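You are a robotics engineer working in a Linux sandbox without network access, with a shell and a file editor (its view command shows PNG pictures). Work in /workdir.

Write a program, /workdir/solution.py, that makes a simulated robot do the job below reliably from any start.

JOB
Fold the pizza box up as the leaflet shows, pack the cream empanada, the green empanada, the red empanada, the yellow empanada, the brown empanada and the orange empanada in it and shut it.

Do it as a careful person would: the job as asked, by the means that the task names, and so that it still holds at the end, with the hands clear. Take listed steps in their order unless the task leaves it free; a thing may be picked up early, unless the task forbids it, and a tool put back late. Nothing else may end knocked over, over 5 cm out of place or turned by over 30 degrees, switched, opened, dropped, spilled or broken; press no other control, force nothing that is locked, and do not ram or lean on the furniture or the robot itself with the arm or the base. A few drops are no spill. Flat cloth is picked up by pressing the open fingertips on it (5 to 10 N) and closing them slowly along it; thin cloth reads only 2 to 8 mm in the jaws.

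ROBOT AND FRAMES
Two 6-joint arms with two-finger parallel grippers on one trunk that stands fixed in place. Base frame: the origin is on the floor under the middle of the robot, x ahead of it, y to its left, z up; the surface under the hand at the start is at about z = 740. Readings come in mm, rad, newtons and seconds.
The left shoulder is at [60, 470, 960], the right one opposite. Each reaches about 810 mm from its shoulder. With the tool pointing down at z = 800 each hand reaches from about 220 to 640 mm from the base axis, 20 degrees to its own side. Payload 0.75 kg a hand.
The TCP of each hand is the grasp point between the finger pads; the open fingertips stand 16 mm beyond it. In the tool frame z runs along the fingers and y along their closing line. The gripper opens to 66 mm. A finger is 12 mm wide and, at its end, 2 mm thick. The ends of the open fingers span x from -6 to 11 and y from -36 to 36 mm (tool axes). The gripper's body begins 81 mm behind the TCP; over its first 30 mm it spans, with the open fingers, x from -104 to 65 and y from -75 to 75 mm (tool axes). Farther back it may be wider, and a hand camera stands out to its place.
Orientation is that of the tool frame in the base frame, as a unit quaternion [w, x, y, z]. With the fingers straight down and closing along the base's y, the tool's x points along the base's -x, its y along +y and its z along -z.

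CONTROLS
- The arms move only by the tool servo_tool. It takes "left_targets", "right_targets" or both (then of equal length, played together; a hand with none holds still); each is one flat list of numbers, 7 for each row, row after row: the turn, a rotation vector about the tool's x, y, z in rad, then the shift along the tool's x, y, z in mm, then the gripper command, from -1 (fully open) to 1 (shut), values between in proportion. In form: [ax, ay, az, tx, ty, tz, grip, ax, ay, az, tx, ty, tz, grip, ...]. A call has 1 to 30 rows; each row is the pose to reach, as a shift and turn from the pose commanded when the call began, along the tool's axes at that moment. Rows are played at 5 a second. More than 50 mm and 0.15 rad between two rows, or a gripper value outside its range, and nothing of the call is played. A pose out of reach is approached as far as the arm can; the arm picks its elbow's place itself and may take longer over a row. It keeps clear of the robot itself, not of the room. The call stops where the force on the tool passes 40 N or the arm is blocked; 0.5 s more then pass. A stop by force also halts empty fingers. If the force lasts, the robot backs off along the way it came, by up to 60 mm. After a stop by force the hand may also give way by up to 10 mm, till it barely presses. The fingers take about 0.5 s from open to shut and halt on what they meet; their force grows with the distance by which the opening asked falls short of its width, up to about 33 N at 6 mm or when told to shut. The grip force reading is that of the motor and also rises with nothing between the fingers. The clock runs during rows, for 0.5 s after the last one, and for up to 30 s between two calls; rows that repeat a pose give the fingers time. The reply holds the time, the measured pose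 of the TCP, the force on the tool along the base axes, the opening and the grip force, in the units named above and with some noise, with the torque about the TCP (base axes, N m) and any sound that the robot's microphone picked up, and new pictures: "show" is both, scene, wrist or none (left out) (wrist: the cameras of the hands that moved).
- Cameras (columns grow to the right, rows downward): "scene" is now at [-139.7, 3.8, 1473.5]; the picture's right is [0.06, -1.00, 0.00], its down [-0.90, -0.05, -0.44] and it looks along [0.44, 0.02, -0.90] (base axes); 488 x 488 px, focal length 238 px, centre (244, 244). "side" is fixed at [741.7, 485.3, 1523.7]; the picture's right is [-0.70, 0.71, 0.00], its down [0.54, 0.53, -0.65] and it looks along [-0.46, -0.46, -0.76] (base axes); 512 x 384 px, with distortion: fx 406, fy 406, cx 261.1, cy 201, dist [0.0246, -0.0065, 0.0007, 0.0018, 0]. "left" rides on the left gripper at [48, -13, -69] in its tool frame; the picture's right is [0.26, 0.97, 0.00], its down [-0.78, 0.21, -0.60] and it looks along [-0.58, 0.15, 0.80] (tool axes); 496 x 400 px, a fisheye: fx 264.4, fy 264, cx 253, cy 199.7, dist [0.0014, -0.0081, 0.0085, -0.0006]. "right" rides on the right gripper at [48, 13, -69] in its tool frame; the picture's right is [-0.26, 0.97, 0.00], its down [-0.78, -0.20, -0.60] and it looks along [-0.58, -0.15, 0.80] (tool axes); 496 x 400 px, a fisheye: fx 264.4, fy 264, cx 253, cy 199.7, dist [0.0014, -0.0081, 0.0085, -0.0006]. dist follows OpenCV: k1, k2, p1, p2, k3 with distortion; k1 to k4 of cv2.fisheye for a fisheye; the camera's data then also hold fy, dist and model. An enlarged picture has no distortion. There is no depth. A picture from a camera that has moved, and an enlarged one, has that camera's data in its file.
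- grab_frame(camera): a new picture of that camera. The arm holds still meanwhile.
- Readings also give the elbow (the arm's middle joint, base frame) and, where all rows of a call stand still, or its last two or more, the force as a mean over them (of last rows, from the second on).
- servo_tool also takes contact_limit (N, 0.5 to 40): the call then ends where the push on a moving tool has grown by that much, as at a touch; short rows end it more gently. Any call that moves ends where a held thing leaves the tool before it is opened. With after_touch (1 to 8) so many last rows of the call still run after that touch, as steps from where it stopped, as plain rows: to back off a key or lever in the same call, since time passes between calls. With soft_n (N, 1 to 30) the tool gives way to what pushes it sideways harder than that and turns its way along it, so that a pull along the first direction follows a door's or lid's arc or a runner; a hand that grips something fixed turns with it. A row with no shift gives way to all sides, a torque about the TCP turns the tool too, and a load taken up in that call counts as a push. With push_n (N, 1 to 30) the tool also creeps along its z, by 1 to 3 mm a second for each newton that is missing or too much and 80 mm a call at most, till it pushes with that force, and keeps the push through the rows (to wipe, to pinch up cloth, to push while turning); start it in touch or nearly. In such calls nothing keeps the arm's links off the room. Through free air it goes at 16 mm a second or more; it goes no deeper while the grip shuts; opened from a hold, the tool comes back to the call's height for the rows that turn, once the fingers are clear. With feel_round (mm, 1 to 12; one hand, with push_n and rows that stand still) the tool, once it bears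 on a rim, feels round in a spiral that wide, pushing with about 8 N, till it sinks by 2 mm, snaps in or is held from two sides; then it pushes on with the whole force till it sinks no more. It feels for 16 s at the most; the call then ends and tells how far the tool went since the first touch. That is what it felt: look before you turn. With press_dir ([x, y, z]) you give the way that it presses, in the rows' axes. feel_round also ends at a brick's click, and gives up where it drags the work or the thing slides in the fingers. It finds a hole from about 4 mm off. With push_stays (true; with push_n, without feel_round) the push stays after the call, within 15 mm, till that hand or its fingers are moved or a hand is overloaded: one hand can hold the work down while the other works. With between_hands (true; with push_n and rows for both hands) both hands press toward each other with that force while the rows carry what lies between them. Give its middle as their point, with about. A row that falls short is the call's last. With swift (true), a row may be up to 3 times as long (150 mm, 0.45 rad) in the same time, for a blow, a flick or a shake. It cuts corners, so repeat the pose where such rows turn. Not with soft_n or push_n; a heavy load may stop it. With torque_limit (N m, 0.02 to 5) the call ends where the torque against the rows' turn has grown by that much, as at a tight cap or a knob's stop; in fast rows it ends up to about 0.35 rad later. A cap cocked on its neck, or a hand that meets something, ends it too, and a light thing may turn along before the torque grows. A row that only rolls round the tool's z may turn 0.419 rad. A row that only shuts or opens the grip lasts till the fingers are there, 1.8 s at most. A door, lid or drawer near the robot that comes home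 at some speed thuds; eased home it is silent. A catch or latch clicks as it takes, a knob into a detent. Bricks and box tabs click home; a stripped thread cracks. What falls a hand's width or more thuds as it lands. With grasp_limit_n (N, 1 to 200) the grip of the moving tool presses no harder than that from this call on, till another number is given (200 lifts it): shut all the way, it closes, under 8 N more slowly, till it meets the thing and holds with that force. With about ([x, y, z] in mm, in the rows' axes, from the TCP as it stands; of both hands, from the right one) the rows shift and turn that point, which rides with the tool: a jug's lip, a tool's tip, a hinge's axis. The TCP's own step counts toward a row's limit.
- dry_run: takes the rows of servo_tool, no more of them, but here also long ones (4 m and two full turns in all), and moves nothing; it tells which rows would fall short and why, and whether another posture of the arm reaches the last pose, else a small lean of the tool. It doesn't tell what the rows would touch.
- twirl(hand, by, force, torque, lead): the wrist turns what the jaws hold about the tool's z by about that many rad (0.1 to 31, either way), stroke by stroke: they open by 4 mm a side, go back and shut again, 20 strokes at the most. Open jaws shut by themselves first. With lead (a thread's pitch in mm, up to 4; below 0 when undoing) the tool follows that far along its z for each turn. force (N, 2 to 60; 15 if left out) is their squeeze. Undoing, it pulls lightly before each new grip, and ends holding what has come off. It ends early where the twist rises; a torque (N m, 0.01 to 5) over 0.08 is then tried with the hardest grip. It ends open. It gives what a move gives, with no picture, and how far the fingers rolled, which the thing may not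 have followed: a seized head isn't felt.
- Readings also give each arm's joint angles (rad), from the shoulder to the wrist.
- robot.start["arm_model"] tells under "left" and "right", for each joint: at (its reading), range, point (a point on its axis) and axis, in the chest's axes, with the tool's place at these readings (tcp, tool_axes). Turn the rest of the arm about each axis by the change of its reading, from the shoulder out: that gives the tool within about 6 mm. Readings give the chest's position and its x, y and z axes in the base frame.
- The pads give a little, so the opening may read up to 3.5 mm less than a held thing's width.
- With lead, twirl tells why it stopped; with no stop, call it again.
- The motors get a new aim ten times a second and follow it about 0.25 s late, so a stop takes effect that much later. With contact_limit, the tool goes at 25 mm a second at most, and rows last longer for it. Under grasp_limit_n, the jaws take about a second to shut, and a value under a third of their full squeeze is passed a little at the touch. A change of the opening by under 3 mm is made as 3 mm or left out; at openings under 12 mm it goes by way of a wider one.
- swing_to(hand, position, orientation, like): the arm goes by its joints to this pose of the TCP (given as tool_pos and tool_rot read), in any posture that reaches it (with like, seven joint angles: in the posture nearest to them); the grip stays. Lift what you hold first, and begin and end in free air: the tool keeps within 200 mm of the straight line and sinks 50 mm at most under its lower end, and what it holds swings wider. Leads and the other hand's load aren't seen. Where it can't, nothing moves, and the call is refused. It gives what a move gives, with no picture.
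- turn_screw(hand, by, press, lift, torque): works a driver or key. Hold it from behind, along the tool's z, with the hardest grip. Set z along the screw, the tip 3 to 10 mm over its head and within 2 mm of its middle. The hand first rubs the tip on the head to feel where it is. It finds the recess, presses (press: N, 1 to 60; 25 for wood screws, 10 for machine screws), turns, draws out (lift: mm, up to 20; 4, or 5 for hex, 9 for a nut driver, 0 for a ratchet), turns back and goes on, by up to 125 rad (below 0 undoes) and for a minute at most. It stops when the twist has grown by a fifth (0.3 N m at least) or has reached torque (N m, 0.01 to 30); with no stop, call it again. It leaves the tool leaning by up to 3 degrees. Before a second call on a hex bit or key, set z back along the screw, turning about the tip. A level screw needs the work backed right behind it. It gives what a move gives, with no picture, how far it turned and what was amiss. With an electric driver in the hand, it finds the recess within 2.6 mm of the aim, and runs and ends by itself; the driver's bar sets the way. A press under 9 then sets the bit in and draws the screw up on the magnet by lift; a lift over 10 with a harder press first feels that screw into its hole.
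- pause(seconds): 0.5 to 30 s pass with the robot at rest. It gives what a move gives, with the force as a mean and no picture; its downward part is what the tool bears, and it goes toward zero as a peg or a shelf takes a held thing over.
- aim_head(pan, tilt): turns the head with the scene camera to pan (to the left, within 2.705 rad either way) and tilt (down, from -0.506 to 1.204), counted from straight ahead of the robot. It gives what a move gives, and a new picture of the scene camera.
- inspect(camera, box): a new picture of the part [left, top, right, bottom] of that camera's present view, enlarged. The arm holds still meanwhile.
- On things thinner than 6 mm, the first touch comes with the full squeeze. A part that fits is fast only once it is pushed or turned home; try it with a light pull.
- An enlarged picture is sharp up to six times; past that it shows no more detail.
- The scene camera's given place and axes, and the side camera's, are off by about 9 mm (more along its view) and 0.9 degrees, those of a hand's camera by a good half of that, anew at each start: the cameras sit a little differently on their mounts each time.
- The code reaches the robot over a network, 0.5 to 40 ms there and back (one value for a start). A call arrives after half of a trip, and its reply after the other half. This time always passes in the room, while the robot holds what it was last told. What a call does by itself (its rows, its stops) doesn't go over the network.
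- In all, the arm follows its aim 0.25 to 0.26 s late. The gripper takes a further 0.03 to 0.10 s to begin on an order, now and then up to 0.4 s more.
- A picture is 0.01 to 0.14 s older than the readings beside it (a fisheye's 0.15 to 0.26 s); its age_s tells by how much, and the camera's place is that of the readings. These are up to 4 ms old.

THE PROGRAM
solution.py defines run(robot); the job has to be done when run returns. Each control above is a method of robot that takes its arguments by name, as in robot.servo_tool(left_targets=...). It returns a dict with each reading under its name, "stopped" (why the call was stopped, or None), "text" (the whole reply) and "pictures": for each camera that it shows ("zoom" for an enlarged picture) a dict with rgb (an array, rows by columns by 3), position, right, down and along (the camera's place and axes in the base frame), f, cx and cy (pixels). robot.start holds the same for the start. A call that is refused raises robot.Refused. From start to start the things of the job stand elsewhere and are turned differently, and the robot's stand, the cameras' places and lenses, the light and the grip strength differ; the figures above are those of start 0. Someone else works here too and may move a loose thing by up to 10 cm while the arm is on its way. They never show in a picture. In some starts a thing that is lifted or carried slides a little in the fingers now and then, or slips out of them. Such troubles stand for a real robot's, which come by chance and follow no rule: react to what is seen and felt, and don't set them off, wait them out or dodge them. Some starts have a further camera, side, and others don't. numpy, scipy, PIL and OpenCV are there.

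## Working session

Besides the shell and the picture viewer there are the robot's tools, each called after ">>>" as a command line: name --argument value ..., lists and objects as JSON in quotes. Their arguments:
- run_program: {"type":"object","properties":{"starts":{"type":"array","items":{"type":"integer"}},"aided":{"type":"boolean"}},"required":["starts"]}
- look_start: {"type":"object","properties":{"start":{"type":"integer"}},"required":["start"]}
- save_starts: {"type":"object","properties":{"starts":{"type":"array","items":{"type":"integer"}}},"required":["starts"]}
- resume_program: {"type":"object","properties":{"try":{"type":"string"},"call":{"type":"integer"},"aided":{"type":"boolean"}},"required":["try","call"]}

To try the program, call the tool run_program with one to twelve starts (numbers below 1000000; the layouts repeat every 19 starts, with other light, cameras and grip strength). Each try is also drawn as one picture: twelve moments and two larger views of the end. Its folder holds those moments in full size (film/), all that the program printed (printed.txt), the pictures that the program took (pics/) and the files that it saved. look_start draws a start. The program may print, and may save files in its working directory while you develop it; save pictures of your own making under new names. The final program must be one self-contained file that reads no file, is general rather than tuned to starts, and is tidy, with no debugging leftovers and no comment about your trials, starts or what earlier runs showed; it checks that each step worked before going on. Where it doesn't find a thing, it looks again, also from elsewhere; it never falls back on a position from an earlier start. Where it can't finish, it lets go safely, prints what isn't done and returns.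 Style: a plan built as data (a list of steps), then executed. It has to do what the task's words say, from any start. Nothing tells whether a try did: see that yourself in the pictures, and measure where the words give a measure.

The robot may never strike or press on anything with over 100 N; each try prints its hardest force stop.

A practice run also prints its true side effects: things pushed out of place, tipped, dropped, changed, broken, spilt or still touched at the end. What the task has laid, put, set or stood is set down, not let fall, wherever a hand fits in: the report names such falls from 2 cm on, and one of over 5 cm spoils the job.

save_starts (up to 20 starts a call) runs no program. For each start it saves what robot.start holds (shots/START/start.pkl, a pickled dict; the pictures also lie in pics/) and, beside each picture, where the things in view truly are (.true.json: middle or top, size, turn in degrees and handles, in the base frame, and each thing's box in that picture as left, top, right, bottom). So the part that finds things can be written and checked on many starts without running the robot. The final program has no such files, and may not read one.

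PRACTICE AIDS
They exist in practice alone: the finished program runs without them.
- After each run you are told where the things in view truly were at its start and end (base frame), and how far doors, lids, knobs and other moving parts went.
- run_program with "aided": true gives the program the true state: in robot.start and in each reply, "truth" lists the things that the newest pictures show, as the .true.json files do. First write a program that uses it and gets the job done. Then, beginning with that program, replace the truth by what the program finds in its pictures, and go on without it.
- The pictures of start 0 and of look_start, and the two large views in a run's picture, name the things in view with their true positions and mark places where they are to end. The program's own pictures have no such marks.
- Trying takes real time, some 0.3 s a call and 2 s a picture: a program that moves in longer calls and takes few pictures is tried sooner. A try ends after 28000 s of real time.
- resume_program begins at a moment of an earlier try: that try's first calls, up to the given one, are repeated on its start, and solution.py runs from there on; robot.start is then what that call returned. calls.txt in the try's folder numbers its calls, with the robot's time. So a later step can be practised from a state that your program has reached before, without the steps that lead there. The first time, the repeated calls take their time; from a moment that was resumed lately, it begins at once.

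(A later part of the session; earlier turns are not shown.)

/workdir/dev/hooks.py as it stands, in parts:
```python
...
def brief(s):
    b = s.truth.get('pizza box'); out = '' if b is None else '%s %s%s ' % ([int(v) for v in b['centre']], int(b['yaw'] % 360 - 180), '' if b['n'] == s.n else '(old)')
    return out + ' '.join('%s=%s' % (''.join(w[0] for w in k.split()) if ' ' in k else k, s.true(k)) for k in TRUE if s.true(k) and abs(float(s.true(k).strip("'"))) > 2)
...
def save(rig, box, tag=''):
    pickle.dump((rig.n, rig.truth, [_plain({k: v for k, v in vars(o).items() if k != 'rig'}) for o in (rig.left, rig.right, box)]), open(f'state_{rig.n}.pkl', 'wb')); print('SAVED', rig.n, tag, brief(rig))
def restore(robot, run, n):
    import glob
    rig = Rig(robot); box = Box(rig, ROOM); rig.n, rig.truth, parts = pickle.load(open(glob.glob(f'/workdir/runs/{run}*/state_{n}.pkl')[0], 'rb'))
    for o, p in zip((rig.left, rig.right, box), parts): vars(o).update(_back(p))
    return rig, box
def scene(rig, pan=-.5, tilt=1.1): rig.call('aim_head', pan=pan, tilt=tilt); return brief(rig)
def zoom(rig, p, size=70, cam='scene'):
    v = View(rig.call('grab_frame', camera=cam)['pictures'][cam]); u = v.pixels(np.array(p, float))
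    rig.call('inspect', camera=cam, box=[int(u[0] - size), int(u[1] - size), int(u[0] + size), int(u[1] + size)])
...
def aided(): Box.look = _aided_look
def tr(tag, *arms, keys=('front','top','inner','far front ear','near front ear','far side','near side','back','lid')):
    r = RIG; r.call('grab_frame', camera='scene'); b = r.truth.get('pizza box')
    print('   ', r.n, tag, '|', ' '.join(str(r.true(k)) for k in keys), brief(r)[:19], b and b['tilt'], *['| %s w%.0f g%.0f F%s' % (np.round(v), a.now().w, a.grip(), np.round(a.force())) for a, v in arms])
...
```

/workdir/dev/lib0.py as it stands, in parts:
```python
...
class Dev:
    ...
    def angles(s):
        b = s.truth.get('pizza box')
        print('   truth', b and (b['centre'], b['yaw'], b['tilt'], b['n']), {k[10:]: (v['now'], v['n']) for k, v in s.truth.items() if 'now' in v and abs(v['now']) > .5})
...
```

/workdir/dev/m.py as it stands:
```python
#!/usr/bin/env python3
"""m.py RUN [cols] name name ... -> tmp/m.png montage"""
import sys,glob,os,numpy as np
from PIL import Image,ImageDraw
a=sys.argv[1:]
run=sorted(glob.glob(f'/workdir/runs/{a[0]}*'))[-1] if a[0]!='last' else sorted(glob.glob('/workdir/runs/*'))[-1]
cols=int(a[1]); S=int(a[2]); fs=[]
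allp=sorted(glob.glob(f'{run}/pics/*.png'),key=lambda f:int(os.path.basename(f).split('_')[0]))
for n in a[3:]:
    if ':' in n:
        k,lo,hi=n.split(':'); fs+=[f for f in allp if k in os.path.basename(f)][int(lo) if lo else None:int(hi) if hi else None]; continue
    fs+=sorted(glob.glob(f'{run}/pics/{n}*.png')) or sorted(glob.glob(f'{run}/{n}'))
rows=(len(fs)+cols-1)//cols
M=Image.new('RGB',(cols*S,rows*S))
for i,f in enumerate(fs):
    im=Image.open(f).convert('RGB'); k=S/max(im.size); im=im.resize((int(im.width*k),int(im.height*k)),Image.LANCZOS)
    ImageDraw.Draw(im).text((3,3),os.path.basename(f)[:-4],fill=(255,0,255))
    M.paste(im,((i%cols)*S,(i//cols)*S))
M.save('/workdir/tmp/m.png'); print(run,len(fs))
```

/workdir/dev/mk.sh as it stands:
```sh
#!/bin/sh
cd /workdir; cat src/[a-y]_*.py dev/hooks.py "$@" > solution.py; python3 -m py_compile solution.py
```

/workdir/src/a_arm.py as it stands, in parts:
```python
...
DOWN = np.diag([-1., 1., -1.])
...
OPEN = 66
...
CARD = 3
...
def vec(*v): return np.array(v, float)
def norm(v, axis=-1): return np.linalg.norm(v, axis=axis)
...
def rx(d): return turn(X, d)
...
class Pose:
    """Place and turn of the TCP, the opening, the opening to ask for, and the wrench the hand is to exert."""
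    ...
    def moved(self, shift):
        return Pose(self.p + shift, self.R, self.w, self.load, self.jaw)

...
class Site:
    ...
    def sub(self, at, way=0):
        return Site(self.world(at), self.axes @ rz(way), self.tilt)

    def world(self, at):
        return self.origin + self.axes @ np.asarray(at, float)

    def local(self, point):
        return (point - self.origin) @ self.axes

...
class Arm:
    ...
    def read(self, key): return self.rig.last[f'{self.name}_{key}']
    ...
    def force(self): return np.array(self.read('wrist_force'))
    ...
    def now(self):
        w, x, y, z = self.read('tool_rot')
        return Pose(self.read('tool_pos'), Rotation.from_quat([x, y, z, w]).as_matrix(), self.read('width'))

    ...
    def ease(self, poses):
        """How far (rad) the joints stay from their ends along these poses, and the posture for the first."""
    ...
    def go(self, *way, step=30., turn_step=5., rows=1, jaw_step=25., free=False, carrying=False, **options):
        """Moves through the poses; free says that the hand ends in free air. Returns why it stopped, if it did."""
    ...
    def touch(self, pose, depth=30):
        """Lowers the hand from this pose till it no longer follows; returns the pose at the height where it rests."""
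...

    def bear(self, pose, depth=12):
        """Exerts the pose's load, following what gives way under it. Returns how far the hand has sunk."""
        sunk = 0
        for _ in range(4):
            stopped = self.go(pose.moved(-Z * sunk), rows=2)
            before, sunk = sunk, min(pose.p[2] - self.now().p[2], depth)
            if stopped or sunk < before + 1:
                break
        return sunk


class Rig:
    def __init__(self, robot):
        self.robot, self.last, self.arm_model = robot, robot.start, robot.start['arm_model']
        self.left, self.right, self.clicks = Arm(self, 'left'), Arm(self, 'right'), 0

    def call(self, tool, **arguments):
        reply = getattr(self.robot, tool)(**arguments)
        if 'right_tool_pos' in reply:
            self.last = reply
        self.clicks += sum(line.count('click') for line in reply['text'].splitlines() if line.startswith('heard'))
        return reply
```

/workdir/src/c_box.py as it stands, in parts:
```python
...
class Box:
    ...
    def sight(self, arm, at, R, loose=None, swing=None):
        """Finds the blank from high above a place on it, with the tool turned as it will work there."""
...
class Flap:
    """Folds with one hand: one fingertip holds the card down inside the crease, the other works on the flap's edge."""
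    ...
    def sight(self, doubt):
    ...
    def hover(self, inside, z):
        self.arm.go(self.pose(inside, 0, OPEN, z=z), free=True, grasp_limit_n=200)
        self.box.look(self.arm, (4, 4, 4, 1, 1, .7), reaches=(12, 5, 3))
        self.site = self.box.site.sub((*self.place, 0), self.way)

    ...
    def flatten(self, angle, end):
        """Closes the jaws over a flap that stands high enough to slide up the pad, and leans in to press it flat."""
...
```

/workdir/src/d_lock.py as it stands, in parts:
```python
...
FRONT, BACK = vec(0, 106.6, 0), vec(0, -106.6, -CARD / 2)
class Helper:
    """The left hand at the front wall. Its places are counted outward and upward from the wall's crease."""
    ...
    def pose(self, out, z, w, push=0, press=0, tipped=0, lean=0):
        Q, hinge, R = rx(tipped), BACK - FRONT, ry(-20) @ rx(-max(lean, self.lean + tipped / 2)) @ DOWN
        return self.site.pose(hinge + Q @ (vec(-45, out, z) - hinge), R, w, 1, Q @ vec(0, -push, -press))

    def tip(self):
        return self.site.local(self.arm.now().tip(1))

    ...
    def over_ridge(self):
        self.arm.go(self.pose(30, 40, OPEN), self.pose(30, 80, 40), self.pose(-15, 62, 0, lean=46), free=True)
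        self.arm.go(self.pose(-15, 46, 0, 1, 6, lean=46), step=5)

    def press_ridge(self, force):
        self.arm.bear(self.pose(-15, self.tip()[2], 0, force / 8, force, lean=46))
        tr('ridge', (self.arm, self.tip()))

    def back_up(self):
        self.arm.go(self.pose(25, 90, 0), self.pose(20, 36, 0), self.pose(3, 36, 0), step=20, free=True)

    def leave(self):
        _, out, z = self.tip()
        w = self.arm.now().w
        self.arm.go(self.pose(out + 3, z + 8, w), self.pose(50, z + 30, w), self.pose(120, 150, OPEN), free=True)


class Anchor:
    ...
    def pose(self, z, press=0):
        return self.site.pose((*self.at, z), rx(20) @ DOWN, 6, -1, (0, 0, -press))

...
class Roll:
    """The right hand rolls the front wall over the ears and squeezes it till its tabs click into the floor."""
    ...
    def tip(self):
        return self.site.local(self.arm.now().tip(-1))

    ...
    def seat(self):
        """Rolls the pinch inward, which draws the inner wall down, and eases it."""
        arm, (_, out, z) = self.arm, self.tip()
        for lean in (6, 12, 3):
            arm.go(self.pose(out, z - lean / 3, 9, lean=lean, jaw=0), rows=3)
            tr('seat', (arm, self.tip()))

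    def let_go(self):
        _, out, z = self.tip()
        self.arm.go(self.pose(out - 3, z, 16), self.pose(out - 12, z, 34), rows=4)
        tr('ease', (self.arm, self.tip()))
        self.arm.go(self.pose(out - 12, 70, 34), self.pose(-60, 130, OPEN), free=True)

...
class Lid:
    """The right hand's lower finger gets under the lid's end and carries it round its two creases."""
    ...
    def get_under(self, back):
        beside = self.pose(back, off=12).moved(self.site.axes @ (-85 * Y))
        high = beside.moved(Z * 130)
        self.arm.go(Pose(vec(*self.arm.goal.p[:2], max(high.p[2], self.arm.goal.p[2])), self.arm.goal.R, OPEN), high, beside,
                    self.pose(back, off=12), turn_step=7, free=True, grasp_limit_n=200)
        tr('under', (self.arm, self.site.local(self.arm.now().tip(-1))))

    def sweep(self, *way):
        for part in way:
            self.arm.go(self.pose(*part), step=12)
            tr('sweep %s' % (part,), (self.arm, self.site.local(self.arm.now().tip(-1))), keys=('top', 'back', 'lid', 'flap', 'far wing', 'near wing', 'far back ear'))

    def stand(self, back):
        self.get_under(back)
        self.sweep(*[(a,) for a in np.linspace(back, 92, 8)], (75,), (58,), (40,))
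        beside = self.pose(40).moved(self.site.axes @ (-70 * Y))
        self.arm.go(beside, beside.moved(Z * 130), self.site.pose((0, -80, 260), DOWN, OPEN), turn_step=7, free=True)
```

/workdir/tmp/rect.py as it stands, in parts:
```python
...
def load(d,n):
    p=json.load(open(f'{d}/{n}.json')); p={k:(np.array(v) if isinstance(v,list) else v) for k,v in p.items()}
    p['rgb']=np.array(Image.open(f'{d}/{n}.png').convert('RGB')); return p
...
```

>>> resume_program --try "095_start4" --call 1558 --aided true

```text
start 4: the program ran to its end; ended at 1985 s after 69 calls; force stops 1, the hardest at 41 N; side effects: none; picture: runs/096_start4/film.png
truly, at the start (base frame, mm): pizza box middle [359.0, -200.0, 741.0], turned 179.0 degrees; empanada middle [427.0, 194.0, 754.0], turned -91.0 degrees; pizza box inside top [359.0, -201.0, 743.0], turned 179.0 degrees; empanada middle [436.0, 292.0, 754.0], turned -101.0 degrees; empanada middle [505.0, 187.0, 754.0], turned -98.0 degrees; empanada middle [514.0, 285.0, 754.0], turned -88.0 degrees; empanada middle [582.0, 179.0, 754.0], turned -90.0 degrees; empanada middle [592.0, 278.0, 754.0], turned -99.0 degrees; baking sheet middle [508.0, 236.0, 744.0], turned -95.0 degrees; pizza box front wall middle [360.0, -69.0, 741.0], turned to -0.0 degrees (shut 90.0, open 0.0); pizza box wall top middle [360.0, -42.0, 741.0], turned to 0.0 degrees (shut 90.0, open 0.0); pizza box inner wall middle [360.0, -15.0, 741.0], turned to 0.0 degrees (shut 90.0, open 0.0); pizza box right front ear middle [234.0, -66.0, 741.0], turned to -0.0 degrees (shut 90.0, open 0.0); pizza box left front ear middle [485.0, -69.0, 741.0], turned to -0.0 degrees (shut 90.0, open 0.0); pizza box right side middle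 [233.0, -199.0, 741.0], turned to 0.0 degrees (shut 90.0, open 0.0); pizza box left side middle [484.0, -201.0, 741.0], turned to 0.0 degrees (shut 90.0, open 0.0)
truly, at the end (base frame, mm): pizza box middle [357.0, -219.0, 741.0], turned 172.0 degrees; empanada middle [427.0, 194.0, 754.0], turned -91.0 degrees; pizza box inside top [357.0, -221.0, 743.0], turned 172.0 degrees; empanada middle [436.0, 292.0, 754.0], turned -101.0 degrees; empanada middle [505.0, 187.0, 754.0], turned -98.0 degrees; empanada middle [514.0, 285.0, 754.0], turned -88.0 degrees; empanada middle [582.0, 179.0, 754.0], turned -90.0 degrees; empanada middle [592.0, 278.0, 754.0], turned -99.0 degrees; pizza box wall top middle [371.0, -117.0, 791.0], turned to 72.6 degrees (shut 90.0, open 0.0); pizza box left front ear middle [444.0, -127.0, 766.0], turned to 89.6 degrees (shut 90.0, open 0.0); pizza box inner wall middle [371.0, -120.0, 768.0], turned to 106.1 degrees (shut 90.0, open 0.0); pizza box front wall middle [372.0, -114.0, 766.0], turned to 89.7 degrees (shut 90.0, open 0.0); pizza box left side middle [458.0, -233.0, 766.0], turned to 88.5 degrees (shut 90.0, open 0.0); pizza box right front ear middle [299.0, -107.0, 766.0], turned to 89.6 degrees (shut 90.0, open 0.0); pizza box left back ear middle [418.0, -326.0, 766.0], turned to 101.9 degrees (shut 90.0, open 0.0); pizza box right side middle [256.0, -205.0, 766.0], turned to 88.5 degrees (shut 90.0, open 0.0)
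truly, parts that move: pizza box front wall turns from 90 (shut) to 0 (open) degrees: -0 at the start, -0 to 94 on the way, 89.7 at the end; pizza box wall top turns from 90 (shut) to 0 (open) degrees: 0 at the start, 0 to 78.6 on the way, 72.6 at the end; pizza box inner wall turns from 90 (shut) to 0 (open) degrees: 0 at the start, 0 to 118.4 on the way, 106.1 at the end; pizza box right front ear turns from 90 (shut) to 0 (open) degrees: -0 at the start, -0 to 116 on the way, 89.6 at the end; pizza box left front ear turns from 90 (shut) to 0 (open) degrees: -0 at the start, -0 to 113.9 on the way, 89.6 at the end; pizza box right side turns from 90 (shut) to 0 (open) degrees: 0 at the start, 0 to 92 on the way, 88.5 at the end; pizza box left side turns from 90 (shut) to 0 (open) degrees: 0 at the start, 0 to 92 on the way, 88.5 at the end; pizza box left back ear turns from 90 (shut) to 0 (open) degrees: 102 at the start, 101.9 to 102 on the way, 101.9 at the end
107' 115 79 79 14 -3' [359, -219, 741] -8 0 | [-44.   7.  33.] w49 g3 F[ 3. -4.  4.]
    1581 hold 12 | 91 32 58 107' 112 79 79 14 -3' [359, -219, 741] -8 0 | [-45.   8.  32.] w48 g3 F[ 1. -3.  7.]
    1583 hold 10 | 92 32 59 107' 115 80 80 14 -3' [359, -219, 741] -8 0 | [-45.   7.  31.] w48 g2 F[-3.  5.  9.]
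    1591 lifted | 89 34 63 110 112 83 83 14' -3' [373, -220, 762] -3 12 | [ 62. -28.  62.] w66 g0 F[-0. -2. -8.]
  [1592] stopped in row 9 (left hand): the held thing left the tool; the commanded pose is now the measured one
    1593 freed | 84 37 65 106 107 83 83 14' -3' [357, -227, 741] -8 0 | [ 59. -66.  85.] w66 g0 F[-2.  0. -1.]
    1597 press | 84 49 83 89 89 88 88 14' -3' [356, -225, 741] -6 0 | [ 50. -26.  32.] w44 g0 F[ 1. -0.  4.]
    1599 pinch | 87 53 96 89 89 88 88 14' -3' [359, -224, 741] -6 0 | [ 58. -23.  17.] w30 g1 F[-1.  0.  2.]
    1601 pinch | 89 56 104 90 90 88 88 14' -3' [359, -225, 742] -7 0 | [ 60. -17.  16.] w21 g2 F[-4. -4.  0.]
    1603 pinch | 90 60 115 90 90 88 88 14' -3' [360, -224, 742] -8 0 | [62. -8. 16.] w12 g2 F[-4. -4.  1.]
    1605 pinch | 90 61 118 90 90 88 88 14' -3' [359, -224, 742] -8 0 | [61. -6. 16.] w8 g15 F[-3. -4.  1.]
SAVED 1606 pinched [359, -224, 742] -8 fs=88 ns=88 fw=96' nw=94' flap=96' front=90 top=61 inner=118 back=14' lid=-3' ffe=90 nfe=90 fbe=102 nbe=94
    1610 ridge | 90 62 118 90 90 88 88 14' -3' [356, -220, 742] -8 0 | [-47. -15.  51.] w0 g18 F[ 2. -6.  9.]
    1612 ridge | 90 63 117 90 90 88 88 14' -3' [355, -220, 741] -8 0 | [-48. -15.  50.] w0 g17 F[ 1.  2. 22.]
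    1614 seat | 90 72 108 90 90 88 88 14' -3' [356, -219, 741] -8 0 | [57. -1. 13.] w9 g24 F[1. 2. 4.]
    1616 seat | 90 78 103 90 90 89 89 14' -3' [356, -218, 741] -8 0 | [55. -0. 11.] w11 g24 F[2. 3. 3.]
    1618 seat | 90 78 102 90 90 89 89 14' -3' [356, -218, 741] -8 0 | [57. -1. 13.] w9 g24 F[-5. -5.  0.]
  [1619] stopped in row 2 (left hand): the force on the tool passed its limit at 41 N (the readings are from after the stop); the commanded
    1620 ridge | 90 79 102 90 90 89 89 14' -3' [356, -218, 741] -8 0 | [-50. -19.  53.] w0 g0 F[-0. -0.  1.]
    1622 ease | 90 73 106 90 90 88 88 14' -3' [357, -219, 741] -8 0 | [ 58. -15.  13.] w34 g0 F[-2. -3.  1.]
[357, -219, 741] -8 fs=88 ns=88 fw=96' nw=94' flap=96' front=90 top=73 inner=106 back=14' lid=-3' ffe=90 nfe=90 fbe=102 nbe=94'
SAVED 1627 locked [357, -219, 741] -8 fs=88 ns=88 fw=96' nw=94' flap=96' front=90 top=73 inner=106 back=14' lid=-3' ffe=90 nfe=90 fbe=102 nbe=94'
```

```bash
cd /workdir; python - <<'EOF'
s=open('src/a_arm.py').read()
i=s.index('    def bear(');j=s.index('class Rig')
s=s[:i]+'''    def bear(self, pose, rounds=5):
        """Goes to a loaded pose and corrects the load till the reading shows its downward force."""
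        wanted, scale = -pose.load[2], .85
        for _ in range(rounds):
            if self.go(Pose(pose.p, pose.R, pose.w, pose.load * scale, pose.jaw), rows=2, carrying=True):
                return False
            missing = min(wanted - self.force()[2], 37 - norm(self.force()))
            if missing < 2.5:
                return True
            scale += min(missing, 12) / wanted
        return False


'''+s[j:]
open('src/a_arm.py','w').write(s)
s=open('src/d_lock.py').read()
s=s.replace('''    def back_up(self):
''','''    def hold_floor(self):
        self.arm.go(self.pose(20, 130, 0), self.pose(-80, 70, 0), self.pose(-86, 20, 0), free=True)
        self.arm.bear(self.arm.touch(self.pose(-86, 10, 0, 0, 22)))
        tr('floor', (self.arm, self.tip()))

    def leave_floor(self):
        self.arm.go(self.pose(-86, 15, 0), step=4)
        self.arm.go(self.pose(-80, 70, 0), self.pose(120, 150, 0), free=True)

    def back_up(self):
''')
s=s.replace("self.pose(20, 36, 0), self.pose(3, 36, 0)","self.pose(25, 36, 0), self.pose(8, 36, 0)")
s=s.replace('''        self.sweep(*[(a,) for a in np.linspace(back, 92, 8)], (75,), (58,), (40,))
''','''        self.sweep(*[(a,) for a in np.linspace(back, 90, 6)], (90, 18), (90, 36), (80, 28), (60, 20), (40, 12), (30, 0))
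''').replace("beside = self.pose(40)","beside = self.pose(30)")
s=s.replace("keys=('top', 'back', 'lid', 'flap', 'far wing', 'near wing', 'far back ear')","keys=('top', 'back', 'lid', 'flap', 'far wing', 'near wing', 'near side')")
open('src/d_lock.py','w').write(s)
EOF
cat > dev/t12.py <<'EOF'
def run(robot):
    aided(); rig,box=restore(robot,'096_start4',1606); a,l=rig.right,rig.left
    h=object.__new__(Helper); h.box,h.arm,h.site,h.lean=box,l,box.ls,box.hl; r=Roll(box,box.rs)
    h.over_ridge(); h.press_ridge(35)
    if not rig.clicks: r.seat()
    r.let_go(); h.leave()
    print(scene(rig)); save(rig,box,'locked')
    box.sight(a,(0,-150),DOWN); box.rs=box.site; h=Helper(box); box.ls=h.site; h.hold_floor()
    lid=Lid(box,box.rs); lid.stand(14); h.leave_floor(); box.sight(a,(0,-30),DOWN); box.rs=box.site; print(scene(rig)); zoom(rig,box.site.world((0,-50,60)),70); save(rig,box,'stood')
    h.back_up(); lid=Lid(box,box.rs); a.go(a.goal.moved(Z*100),free=True); lid.get_under(30)
    lid.sweep((40,12),(60,20),(80,28),*[(90,x) for x in (40,55,65,75,80,85)]); save(rig,box,'swept')
    zoom(rig,box.site.world((0,0,60)),60)
    lid.sweep((90,90,0,0,8),(90,90,0,0,20)); zoom(rig,box.site.world((0,0,60)),60)
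    a.go(a.goal.moved(Z*30),a.goal.moved(vec(0,-100,200)),free=True); print(scene(rig)); zoom(rig,box.site.world((0,0,60)),60)
EOF
sh dev/mk.sh dev/t12.py
```

```text
(no output)
```

>>> resume_program --try "096_start4" --call 1606 --aided true

```text
start 4: the program ran to its end; ended at 2061 s after 94 calls; force stops 0; side effects: none; picture: runs/097_start4/film.png
truly, at the start (base frame, mm): pizza box middle [359.0, -200.0, 741.0], turned 179.0 degrees; empanada middle [427.0, 194.0, 754.0], turned -91.0 degrees; pizza box inside top [359.0, -201.0, 743.0], turned 179.0 degrees; empanada middle [436.0, 292.0, 754.0], turned -101.0 degrees; empanada middle [505.0, 187.0, 754.0], turned -98.0 degrees; empanada middle [514.0, 285.0, 754.0], turned -88.0 degrees; empanada middle [582.0, 179.0, 754.0], turned -90.0 degrees; empanada middle [592.0, 278.0, 754.0], turned -99.0 degrees; baking sheet middle [508.0, 236.0, 744.0], turned -95.0 degrees; pizza box front wall middle [360.0, -69.0, 741.0], turned to -0.0 degrees (shut 90.0, open 0.0); pizza box wall top middle [360.0, -42.0, 741.0], turned to 0.0 degrees (shut 90.0, open 0.0); pizza box inner wall middle [360.0, -15.0, 741.0], turned to 0.0 degrees (shut 90.0, open 0.0); pizza box right front ear middle [234.0, -66.0, 741.0], turned to -0.0 degrees (shut 90.0, open 0.0); pizza box left front ear middle [485.0, -69.0, 741.0], turned to -0.0 degrees (shut 90.0, open 0.0); pizza box right side middle [233.0, -199.0, 741.0], turned to 0.0 degrees (shut 90.0, open 0.0); pizza box left side middle [484.0, -201.0, 741.0], turned to 0.0 degrees (shut 90.0, open 0.0)
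truly, at the end (base frame, mm): pizza box middle [343.0, -213.0, 741.0], turned 172.0 degrees; empanada middle [427.0, 194.0, 754.0], turned -91.0 degrees; pizza box inside top [343.0, -215.0, 743.0], turned 172.0 degrees; empanada middle [436.0, 292.0, 754.0], turned -101.0 degrees; empanada middle [505.0, 187.0, 754.0], turned -98.0 degrees; empanada middle [514.0, 285.0, 754.0], turned -88.0 degrees; empanada middle [582.0, 179.0, 754.0], turned -90.0 degrees; empanada middle [592.0, 278.0, 754.0], turned -99.0 degrees; pizza box right front ear middle [285.0, -101.0, 766.0], turned to 89.6 degrees (shut 90.0, open 0.0); pizza box wall top middle [357.0, -111.0, 790.0], turned to 89.3 degrees (shut 90.0, open 0.0); pizza box front wall middle [358.0, -107.0, 766.0], turned to 89.4 degrees (shut 90.0, open 0.0); pizza box inner wall middle [357.0, -114.0, 766.0], turned to 89.8 degrees (shut 90.0, open 0.0); pizza box lid flap middle [332.0, -294.0, 973.0], turned to 95.1 degrees (shut 90.0, open 0.0); pizza box left front ear middle [429.0, -121.0, 766.0], turned to 89.6 degrees (shut 90.0, open 0.0); pizza box right side middle [242.0, -199.0, 766.0], turned to 89.5 degrees (shut 90.0, open 0.0); pizza box lid middle [327.0, -331.0, 879.0], turned to 49.1 degrees (shut 90.0, open 0.0)
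truly, parts that move: pizza box front wall turns from 90 (shut) to 0 (open) degrees: -0 at the start, -0 to 94 on the way, 89.4 at the end; pizza box wall top turns from 90 (shut) to 0 (open) degrees: 0 at the start, 0 to 89.6 on the way, 89.3 at the end; pizza box inner wall turns from 90 (shut) to 0 (open) degrees: 0 at the start, 0 to 118.4 on the way, 89.8 at the end; pizza box right front ear turns from 90 (shut) to 0 (open) degrees: -0 at the start, -0 to 116 on the way, 89.6 at the end; pizza box left front ear turns from 90 (shut) to 0 (open) degrees: -0 at the start, -0 to 113.9 on the way, 89.6 at the end; pizza box right side turns from 90 (shut) to 0 (open) degrees: 0 at the start, 0 to 89.5 on the way, 89.5 at the end; pizza box left side turns from 90 (shut) to 0 (open) degrees: 0 at the start, 0 to 89.3 on the way, 89.2 at the end; pizza box right back ear turns from 90 (shut) to 0 (open) degrees: 93.8 at the start, 93.6 to 93.8 on the way, 93.6 at the end
. -2. -0.]
    1649 sweep (90, 36) | 90 10' 30 96 96' 94 89 [350, -206, 745] -9 2 | [-18.  -6. 184.] w66 g0 F[-4. -3. -0.]
    1651 sweep (80, 28) | 90 10' 20 96 96' 94' 89 [350, -206, 745] -9 2 | [-22. -62. 211.] w66 g0 F[ 3.  1. -0.]
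    1653 sweep (60, 20) | 90 10' 15 96 96' 94' 89 [350, -206, 745] -9 2 | [ -23. -161.  207.] w66 g0 F[-0.  2. -0.]
    1655 sweep (40, 12) | 90 10' 10 96 96' 94' 89 [350, -206, 745] -9 2 | [ -20. -251.  164.] w66 g0 F[-1.  2.  0.]
    1657 sweep (30, 0) | 90 10' 7 96 96' 94' 89 [349, -205, 744] -9 1 | [ -19. -298.  107.] w66 g0 F[-2.  2.  1.]
[349, -207, 741] -9 fs=89' ns=89 fw=96' nw=94' flap=96' front=89 top=89 inner=90 back=26 lid=7' ffe=90' nfe=90 fbe=102 nbe=94
SAVED 1666 stood [349, -207, 741] -9 fs=89' ns=89 fw=96' nw=94' flap=96' front=89 top=89 inner=90 back=26 lid=7' ffe=90' nfe=90 fbe=102 nbe=94
    1670 under | 89 89 90 90' 90 89' 89 26' 7 [349, -207, 741] -9 0 | [ -18. -301.   99.] w66 g0 F[ 2. -2. -2.]
    1672 sweep (40, 12) | 89 26' 9 95 96' 94' 89 [349, -208, 742] -9 0 | [ -22. -252.  165.] w66 g0 F[ 2. -2. -1.]
    1674 sweep (60, 20) | 89 26' 14 95 96' 94' 89 [349, -207, 742] -9 0 | [ -22. -165.  209.] w66 g0 F[-0. -2. -2.]
    1676 sweep (80, 28) | 89 26' 19 95 96' 94' 89 [349, -207, 741] -9 0 | [-22. -66. 208.] w66 g0 F[-4. -1. -1.]
    1678 sweep (90, 40) | 89 26' 37 95 96' 94' 89 [349, -207, 742] -9 0 | [-19.  -1. 175.] w66 g0 F[-2. -4. -0.]
    1680 sweep (90, 55) | 89 26' 51 95 96' 94' 89 [349, -207, 741] -9 0 | [-18.  30. 143.] w66 g0 F[-2. -3.  0.]
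    1682 sweep (90, 65) | 89 26' 61 95 96' 94' 89 [349, -207, 741] -9 0 | [-18.  45. 118.] w66 g0 F[-3. -3.  1.]
    1684 sweep (90, 75) | 89 26' 71 95 96' 94 89 [349, -207, 741] -9 0 | [-18.  56.  90.] w66 g1 F[-3. -4.  0.]
    1686 sweep (90, 80) | 89 26' 77 95 96' 94 89' [349, -207, 741] -9 0 | [-17.  60.  75.] w66 g0 F[-2. -3.  1.]
    1688 sweep (90, 85) | 89 26' 82 95 96' 94 89' [349, -207, 741] -9 0 | [-18.  61.  59.] w66 g0 F[-2. -4.  2.]
SAVED 1688 swept [349, -207, 741] -9 fs=89' ns=89' fw=96' nw=94 flap=95 front=89 top=89 inner=90 back=26' lid=82 ffe=90 nfe=90 fbe=102' nbe=94'
    1692 sweep (90, 90, 0, 0, 8) | 89 26' 90 95 96' 94 89' [348, -208, 741] -9 0 | [-20.  56.  37.] w66 g0 F[-2. -3.  2.]
    1694 sweep (90, 90, 0, 0, 20) | 89 26' 91 95 96' 94 89' [347, -210, 741] -9 0 | [-21.  54.  33.] w65 g0 F[-0. -0.  4.]
[343, -213, 741] -8 fs=89' ns=90 fw=96' nw=94' flap=95 front=89 top=89 inner=90 back=26' lid=49 ffe=90 nfe=90 fbe=102' nbe=94'
```

```bash
cd /workdir; head -20 runs/097_start4/printed.txt | cut -c1-200; python dev/m.py 097 2 560 zoom::; python - <<'EOF'
import pickle
n,t,_=pickle.load(open('/workdir/runs/097_start4/state_1688.pkl','rb'))
for k,v in t.items():
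    if 'lid' in k or 'back' in k or k=='pizza box' or 'inside' in k: print(k,{a:b for a,b in v.items() if a not in('name',)})
EOF
```

```text
  [1612] heard: click, click
    1613 ridge | 90 81 100 90 90 89 89 14' -3' [356, -221, 744] -8 1 | [-47. -14.  48.] w0 g17 F[ 5. -4. 38.]
    1615 ease | 89 83 96 90 90 89 89 14' -3' [355, -221, 742] -8 0 | [ 60. -13.  13.] w34 g0 F[-4. -3.  1.]
[355, -212, 741] -8 fs=89 ns=89 fw=96' nw=94' flap=96' front=89 top=90 inner=90 back=14' lid=-3' ffe=90 nfe=90 fbe=102 nbe=94'
SAVED 1618 locked [355, -212, 741] -8 fs=89 ns=89 fw=96' nw=94' flap=96' front=89 top=90 inner=90 back=14' lid=-3' ffe=90 nfe=90 fbe=102 nbe=94'
  [1625] weak fit (111, np.float64(0.37))
    1631 floor | 89 90 90 90 90 89 89 10' -3' [350, -207, 748] -9 3 | [-48. -82.  15.] w0 g19 F[ 1. -2. 23.]
    1633 under | 89 90 90 90' 90 89' 89 10' -2 [350, -206, 746] -9 2 | [ -24. -333.   31.] w66 g0 F[ 2. -1. -3.]
    1635 sweep (np.float64(14.0),) | 90 10' -2 96 96 94' 89 [350, -206, 745] -9 2 | [ -21. -328.   38.] w66 g0 F[ 2. -2. -2.]
    1637 sweep (np.float64(29.2),) | 90 10' -0 96 96 94' 89 [350, -206, 745] -9 2 | [ -17. -300.  106.] w66 g0 F[-1.  0. -1.]
    1639 sweep (np.float64(44.4),) | 90 10' 2 96 96' 94' 89 [350, -206, 745] -9 2 | [ -21. -265.  152.] w66 g0 F[ 1. -3. -2.]
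    1641 sweep (np.float64(59.599999999999994),) | 90 10' 5 96 96' 94' 89 [350, -206, 745] -9 2 | [ -21. -220.  186.] w66 g0 F[ 2. -2. -2.]
    1643 sweep (np.float64(74.8),) | 90 10' 8 96 96' 94' 89 [350, -206, 746] -9 2 | [ -22. -167.  210.] w66 g0 F[ 0. -1. -2.]
    1645 sweep (np.float64(90.0),) | 90 10' 10 96 96' 94' 89 [350, -206, 745] -9 2 | [ -19. -109.  221.] w66 g0 F[ 0. -1. -1.]
    1647 sweep (90, 18) | 90 10' 11 96 96' 94' 89 [350, -206, 745] -9 2 | [-20. -55. 209.] w66 g0 F[-3. -2. -0.]
    1649 sweep (90, 36) | 90 10' 30 96 96' 94 89 [350, -206, 745] -9 2 | [-18.  -6. 184.] w66 g0 F[-4. -3. -0.]
    1651 sweep (80, 28) | 90 10' 20 96 96' 94' 89 [350, -206, 745] -9 2 | [-22. -62. 211.] w66 g0 F[ 3.  1. -0.]
    1653 sweep (60, 20) | 90 10' 15 96 96' 94' 89 [350, -206, 745] -9 2 | [ -23. -161.  207.] w66 g0 F[-0.  2. -0.]
    1655 sweep (40, 12) | 90 10' 10 96 96' 94' 89 [350, -206, 745] -9 2 | [ -20. -251.  164.] w66 g0 F[-1.  2.  0.]
    1657 sweep (30, 0) | 90 10' 7 96 96' 94' 89 [349, -205, 744] -9 1 | [ -19. -298.  107.] w66 g0 F[-2.  2.  1.]
/workdir/runs/097_start4 4
pizza box {'centre': [349.0, -207.0, 741.0], 'size': [203.0, 213.0, 3.0], 'yaw': 171.0, 'tilt': 0, 'foot_top_z': [740.0, 743.0], 'n': 1688}
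pizza box inside {'top': [348.0, -209.0, 743.0], 'size': [176.0, 176.0], 'yaw': 171.0, 'n': 1688}
pizza box back wall {'centre': [329.0, -334.0, 752.0], 'moves': 'turns', 'axis': [-0.99, 0.16, 0.0], 'pivot': [333.0, -313.0, 741.0], 'now': 26.2, 'shut_open': [90.0, 0.0], 'n': 1666}
pizza box right back ear {'centre': [260.0, -296.0, 766.0], 'handles': [[280.0, -298.0, 762.0]], 'moves': 'turns', 'axis': [-0.01, 0.0, 1.0], 'pivot': [233.0, -294.0, 766.0], 'now': 93.6, 'shut_open': [90.0, 0.0], 'n': 1668}
pizza box right lid wing {'centre': [254.0, -192.0, 784.0], 'handles': [[257.0, -180.0, 772.0]], 'moves': 'turns', 'axis': [-0.15, -0.98, -0.12], 'pivot': [252.0, -197.0, 802.0], 'now': 94.5, 'shut_open': [90.0, 0.0], 'n': 1688}
pizza box lid {'centre': [348.0, -212.0, 802.0], 'moves': 'turns', 'axis': [-0.99, 0.15, 0.0], 'pivot': [332.0, -312.0, 789.0], 'now': 82.4, 'shut_open': [90.0, 0.0], 'n': 1688}
pizza box left back ear {'centre': [409.0, -316.0, 766.0], 'handles': [[389.0, -308.0, 756.0]], 'moves': 'turns', 'axis': [-0.01, 0.0, -1.0], 'pivot': [434.0, -325.0, 766.0], 'now': 101.9, 'shut_open': [90.0, 0.0], 'n': 1666}
pizza box lid flap {'centre': [363.0, -112.0, 795.0], 'handles': [[363.0, -112.0, 782.0]], 'moves': 'turns', 'axis': [-0.99, 0.15, 0.0], 'pivot': [363.0, -113.0, 814.0], 'now': 95.2, 'shut_open': [90.0, 0.0], 'n': 1688}
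pizza box left lid wing {'centre': [408.0, -447.0, 836.0], 'handles': [[406.0, -449.0, 852.0]], 'moves': 'turns', 'axis': [-0.13, -0.83, 0.54], 'pivot': [409.0, -455.0, 818.0], 'now': 96.5, 'shut_open': [90.0, 0.0], 'n': 1660}
```

View /workdir/tmp/m.png

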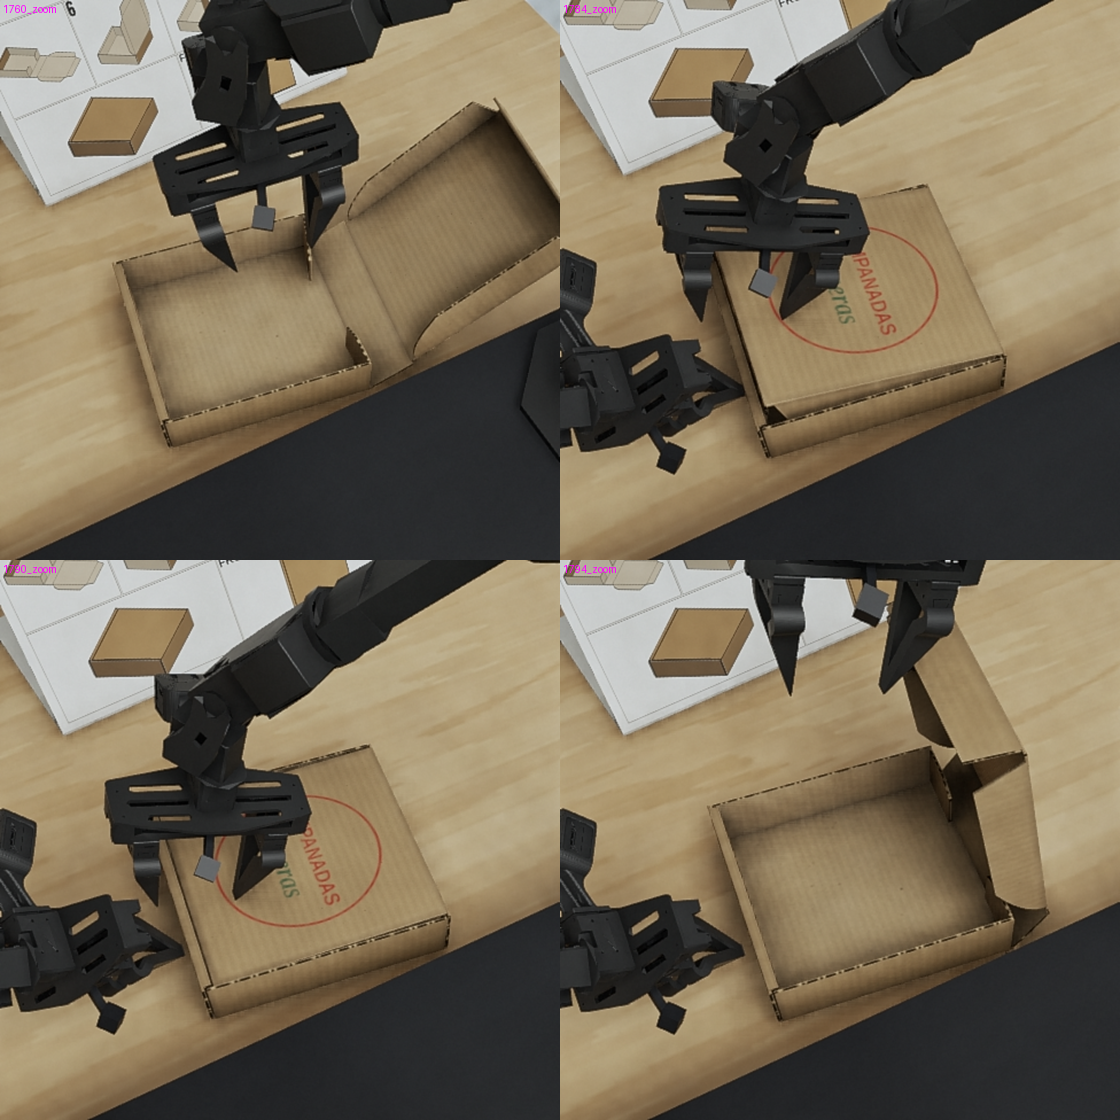

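```bash
cd /workdir; python - <<'EOF'
s=open('src/d_lock.py').read()
s=s.replace('''    def back_up(self):
''','''    def hold_corner(self):
        self.site = self.site.sub((-42, 0, 0))
        self.arm.go(self.pose(10, 100, 0, lean=46), self.pose(-8, 66, 0, lean=46), free=True)
        self.arm.bear(self.arm.touch(self.pose(-8, 60, 0, 0, 26, lean=46)))
        tr('corner', (self.arm, self.tip()))

    def back_up(self):
''')
s+='''
    def corner(self, gap, behind, w, lean, pull=0, press=0):
        """One fingertip on the nearly shut lid, so far behind its front crease, the other ahead of the flap."""
        at = BACK + Z * 48.4 + rx(gap) @ vec(45, 203 - behind, CARD / 2)
        return self.site.pose(at, rx(-lean) @ DOWN, w, -1, (0, -pull, -press))

    def tuck(self):
        for part in ((30, 28, OPEN, -15), (16, 28, OPEN, 2), (16, 28, OPEN, 14), (16, 37, 57, 16, 8), (16, 46, 47, 18, 17), (12, 46, 47, 20, 17, 3),
                     (7, 46, 47, 22, 15, 6), (5, 46, 52, 10, 0, 8), (2, 46, 56, -10, 0, 12), (0, 46, 56, -20, 0, 15)):
            self.arm.go(self.corner(*part), step=6, rows=3, carrying=True, show='wrist')
            tr('tuck %s' % (part,), (self.arm, self.site.local(self.arm.now().tip(-1))), keys=('top', 'back', 'lid', 'flap', 'near wing'))
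'''
open('src/d_lock.py','w').write(s)
EOF
cat > dev/t12.py <<'EOF'
def unfold(box,name,end):
    f=Flap(box,name); f.sight(3); a=f.arm; f.hover(30,70)
    a.go(f.pose(30,35,20,z=60),f.pose(30,35,20,z=10),free=True); a.bear(a.touch(f.pose(30,35,20,22,z=10)))
    a.go(*[f.pose(30,l,w,22,-6) for l,w in ((42,38),(35,52),(20,60),(3,60))],jaw_step=4); a.go(f.pose(30,3,60),f.pose(30,3,60,z=90),free=True)
    g=f.sight(3); print(name,'unfolded',brief(box.rig))
    g=box.angles[name]; f.width=40; f.tall=35
    f.flatten(g,end); f.sight(3); print(f.log,brief(box.rig))
def run(robot):
    aided(); rig,box=restore(robot,'097_start4',1618); a,l=rig.right,rig.left
    l.go(l.goal.moved(vec(0,80,60)),free=True)
    unfold(box,'flap',105); save(rig,box,'flap')
    box.sight(a,(0,-150),DOWN,swing=a.ease([box.site.pose((0,-150,170),DOWN,OPEN)])[1]); box.rs=box.site; h=Helper(box); box.ls=h.site; h.hold_corner()
    lid=Lid(box,box.rs); b=box.angles['back']; lid.get_under(b)
    lid.sweep((b,),(25,),(40,5),(60,12),(80,22),(90,40),(90,55)); save(rig,box,'swept'); lid.tuck()
    a.go(lid.corner(3,46,56,-20),lid.corner(30,46,56,-20).moved(vec(0,-50,100)),free=True); h.leave(); print(scene(rig)); zoom(rig,box.site.world((0,0,60)),60)
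    rig.call('pause',seconds=30); print(scene(rig))
EOF
sh dev/mk.sh dev/t12.py
```

```text
(no output)
```

>>> resume_program --try "097_start4" --call 1618 --aided true

```text
start 4: the program ran to its end; ended at 2138 s after 96 calls; force stops 0; side effects: none; picture: runs/098_start4/film.png
truly, at the start (base frame, mm): pizza box middle [359.0, -200.0, 741.0], turned 179.0 degrees; empanada middle [427.0, 194.0, 754.0], turned -91.0 degrees; pizza box inside top [359.0, -201.0, 743.0], turned 179.0 degrees; empanada middle [436.0, 292.0, 754.0], turned -101.0 degrees; empanada middle [505.0, 187.0, 754.0], turned -98.0 degrees; empanada middle [514.0, 285.0, 754.0], turned -88.0 degrees; empanada middle [582.0, 179.0, 754.0], turned -90.0 degrees; empanada middle [592.0, 278.0, 754.0], turned -99.0 degrees; baking sheet middle [508.0, 236.0, 744.0], turned -95.0 degrees; pizza box front wall middle [360.0, -69.0, 741.0], turned to -0.0 degrees (shut 90.0, open 0.0); pizza box wall top middle [360.0, -42.0, 741.0], turned to 0.0 degrees (shut 90.0, open 0.0); pizza box inner wall middle [360.0, -15.0, 741.0], turned to 0.0 degrees (shut 90.0, open 0.0); pizza box right front ear middle [234.0, -66.0, 741.0], turned to -0.0 degrees (shut 90.0, open 0.0); pizza box left front ear middle [485.0, -69.0, 741.0], turned to -0.0 degrees (shut 90.0, open 0.0); pizza box right side middle [233.0, -199.0, 741.0], turned to 0.0 degrees (shut 90.0, open 0.0); pizza box left side middle [484.0, -201.0, 741.0], turned to 0.0 degrees (shut 90.0, open 0.0)
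truly, at the end (base frame, mm): pizza box middle [373.0, -150.0, 741.0], turned 169.0 degrees; empanada middle [427.0, 194.0, 754.0], turned -91.0 degrees; pizza box inside top [373.0, -151.0, 743.0], turned 169.0 degrees; empanada middle [436.0, 292.0, 754.0], turned -101.0 degrees; empanada middle [505.0, 187.0, 754.0], turned -98.0 degrees; empanada middle [514.0, 285.0, 754.0], turned -88.0 degrees; empanada middle [582.0, 179.0, 754.0], turned -90.0 degrees; empanada middle [592.0, 278.0, 754.0], turned -99.0 degrees; pizza box right front ear middle [321.0, -34.0, 766.0], turned to 89.6 degrees (shut 90.0, open 0.0); pizza box wall top middle [393.0, -48.0, 790.0], turned to 89.6 degrees (shut 90.0, open 0.0); pizza box front wall middle [393.0, -45.0, 766.0], turned to 89.4 degrees (shut 90.0, open 0.0); pizza box inner wall middle [392.0, -52.0, 766.0], turned to 89.6 degrees (shut 90.0, open 0.0); pizza box right side middle [273.0, -130.0, 766.0], turned to 89.2 degrees (shut 90.0, open 0.0); pizza box left back ear middle [428.0, -260.0, 766.0], turned to 101.8 degrees (shut 90.0, open 0.0); pizza box left side middle [473.0, -169.0, 766.0], turned to 89.2 degrees (shut 90.0, open 0.0); pizza box right back ear middle [280.0, -235.0, 766.0], turned to 93.5 degrees (shut 90.0, open 0.0)
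truly, parts that move: pizza box front wall turns from 90 (shut) to 0 (open) degrees: -0 at the start, -0 to 90.5 on the way, 89.4 at the end; pizza box wall top turns from 90 (shut) to 0 (open) degrees: 0 at the start, 0 to 89.6 on the way, 89.6 at the end; pizza box inner wall turns from 90 (shut) to 0 (open) degrees: 0 at the start, 0 to 118.4 on the way, 89.6 at the end; pizza box right front ear turns from 90 (shut) to 0 (open) degrees: -0 at the start, -0 to 90 on the way, 89.6 at the end; pizza box left front ear turns from 90 (shut) to 0 (open) degrees: -0 at the start, -0 to -0 on the way, -0 at the end; pizza box right side turns from 90 (shut) to 0 (open) degrees: 0 at the start, 0 to 89.3 on the way, 89.2 at the end; pizza box left side turns from 90 (shut) to 0 (open) degrees: 0 at the start, 0 to 89.3 on the way, 89.2 at the end; pizza box left back ear turns from 90 (shut) to 0 (open) degrees: 101.9 at the start, 101.8 to 101.9 on the way, 101.8 at the end
-201, 741] -7 0 | [-59.  22.  -7.] w0 g18 F[ 0. -3. 24.]
    1673 under | 89 90 90 90' 90 89' 89 11' -2 [372, -153, 741] -1 0 | [ -17. -335.   19.] w66 g0 F[ 2. -2. -2.]
    1675 sweep (11.3,) | 90 11' -2 99 96 94' 89 [373, -150, 741] -1 0 | [ -20. -329.   26.] w66 g0 F[ 2. -1. -2.]
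    1677 sweep (25,) | 90 11' -2 96 96 94' 89 [373, -150, 741] -1 0 | [ -20. -308.   90.] w66 g0 F[-1.  0. -2.]
    1679 sweep (40, 5) | 90 11' -2 96 96' 94' 89 [373, -150, 741] -1 0 | [ -24. -265.  151.] w66 g0 F[ 2. -2. -0.]
    1681 sweep (60, 12) | 90 11' -2 96 96' 94' 89 [373, -150, 741] -1 0 | [ -22. -182.  205.] w66 g0 F[ 0. -1. -2.]
    1683 sweep (80, 22) | 90 12 -2' 96' 96' 94' 89 [373, -150, 741] -1 0 | [-23. -80. 215.] w66 g0 F[-2. -1. -1.]
    1685 sweep (90, 40) | 90 12' -2' 96' 96' 94' 89 [373, -150, 741] -1 0 | [-22.   4. 178.] w66 g0 F[-2. -2. -1.]
    1687 sweep (90, 55) | 90 12' -2' 96' 96' 94' 89 [373, -150, 741] -1 0 | [-22.  34. 146.] w66 g0 F[-3. -3.  0.]
SAVED 1687 swept [373, -150, 741] -11 fs=89 ns=89 fw=96' nw=94' flap=96' front=89 top=90 inner=90 back=12' ffe=90' nfe=90 fbe=102 nbe=94
    1689 tuck (30, 28, 66, -15) | 90 12 -2' 96' 94' [373, -150, 741] -1 0 | [ 43.  43. 133.] w66 g0 F[-3. -4. -0.]
    1691 tuck (16, 28, 66, 2) | 90 12 -2' 96' 94' [373, -150, 741] -1 0 | [44. 61. 95.] w66 g0 F[-4. -4.  0.]
    1693 tuck (16, 28, 66, 14) | 90 12 -2' 96' 94' [373, -150, 741] -1 0 | [42. 60. 95.] w66 g0 F[-4. -6.  1.]
    1695 tuck (16, 37, 57, 16, 8) | 90 12 -2' 96' 94' [373, -150, 741] -1 0 | [53. 35. 89.] w57 g0 F[ 4.  6. -1.]
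    1697 tuck (16, 46, 47, 18, 17) | 90 12 -2' 96' 94' [373, -150, 741] -1 0 | [66.  8. 86.] w46 g0 F[ 4.  5. -2.]
    1699 tuck (12, 46, 47, 20, 17, 3) | 90 12 -2' 96' 94' [373, -150, 741] -1 0 | [66.  9. 75.] w46 g0 F[-4. -4.  0.]
    1701 tuck (7, 46, 47, 22, 15, 6) | 90 12 -2' 96' 94' [373, -150, 741] -1 0 | [62. 16. 58.] w46 g0 F[-4. -5.  1.]
    1703 tuck (5, 46, 52, 10, 0, 8) | 90 12 -2' 96' 94' [373, -150, 741] -1 0 | [41. 44. 51.] w53 g0 F[ 4.  5. -1.]
    1705 tuck (2, 46, 56, -10, 0, 12) | 90 12 -2' 96' 94' [373, -150, 741] -1 0 | [36. 44. 39.] w56 g0 F[ 3.  4. -2.]
    1707 tuck (0, 46, 56, -20, 0, 15) | 90 12 -2' 96' 94' [373, -150, 741] -1 0 | [33. 41. 31.] w56 g0 F[ 3.  3. -2.]
[373, -150, 741] -11 fs=89 ns=89 fw=96' nw=94' flap=96' front=89 top=90 inner=90 back=12 ffe=90' nfe=90' fbe=102 nbe=94
[373, -150, 741] -11 fs=89 ns=89 fw=96' nw=94' flap=96' front=89 top=90 inner=90 back=12 ffe=90' nfe=90' fbe=102 nbe=94
```

```bash
cd /workdir; head -9 runs/098_start4/printed.txt | cut -c1-260; python dev/m.py 098 3 440 right:1:2 right:3:4 left:-1: ; cat dev/fits.py
```

```text
  [1626] weak fit (17, np.float64(0.37))
flap unfolded [356, -205, 741] -7 fs=89' ns=89' fw=96 nw=94 flap=82 front=89 top=90 inner=90 back=18' ffe=90' nfe=90 fbe=102' nbe=94'
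flatten d38 |w51/55 g0 F6,31 |w47/51 g0 F6,28 |w42/46 g0 F7,31 [359, -201, 741] -7 fs=89' ns=89' fw=96 nw=94 flap=96 front=89 top=90 inner=90 back=11' ffe=90' nfe=90 fbe=102' nbe=94'
SAVED 1650 flap [359, -201, 741] -7 fs=89' ns=89' fw=96 nw=94 flap=96 front=89 top=90 inner=90 back=11' ffe=90' nfe=90 fbe=102' nbe=94'
  [1658] weak fit (113, np.float64(0.37))
    1671 corner | 89 90 90 90' 90 89' 89 11 -2' [359, -201, 741] -7 0 | [-59.  22.  -7.] w0 g18 F[ 0. -3. 24.]
    1673 under | 89 90 90 90' 90 89' 89 11' -2 [372, -153, 741] -1 0 | [ -17. -335.   19.] w66 g0 F[ 2. -2. -2.]
    1675 sweep (11.3,) | 90 11' -2 99 96 94' 89 [373, -150, 741] -1 0 | [ -20. -329.   26.] w66 g0 F[ 2. -1. -2.]
    1677 sweep (25,) | 90 11' -2 96 96 94' 89 [373, -150, 741] -1 0 | [ -20. -308.   90.] w66 g0 F[-1.  0. -2.]
/workdir/runs/098_start4 3
exec(open('/workdir/dev/off.py').read())
run=sorted(glob.glob(f'/workdir/runs/{sys.argv[1]}*'))[-1]; ims=[]
for n in sys.argv[2:]:
    cam,p,a,r,T=pickle.load(open(f'{run}/fit_{n}.pkl','rb')); v=View(cam); v.p=p; r=fit_blank(v,*a)
    ims.append(overlay(v,r,1,n+' %.2f '%r['match'].mean()+' '.join('%.0f'%r['angles'][k] for k in a[5])))
montage(ims,3)
```

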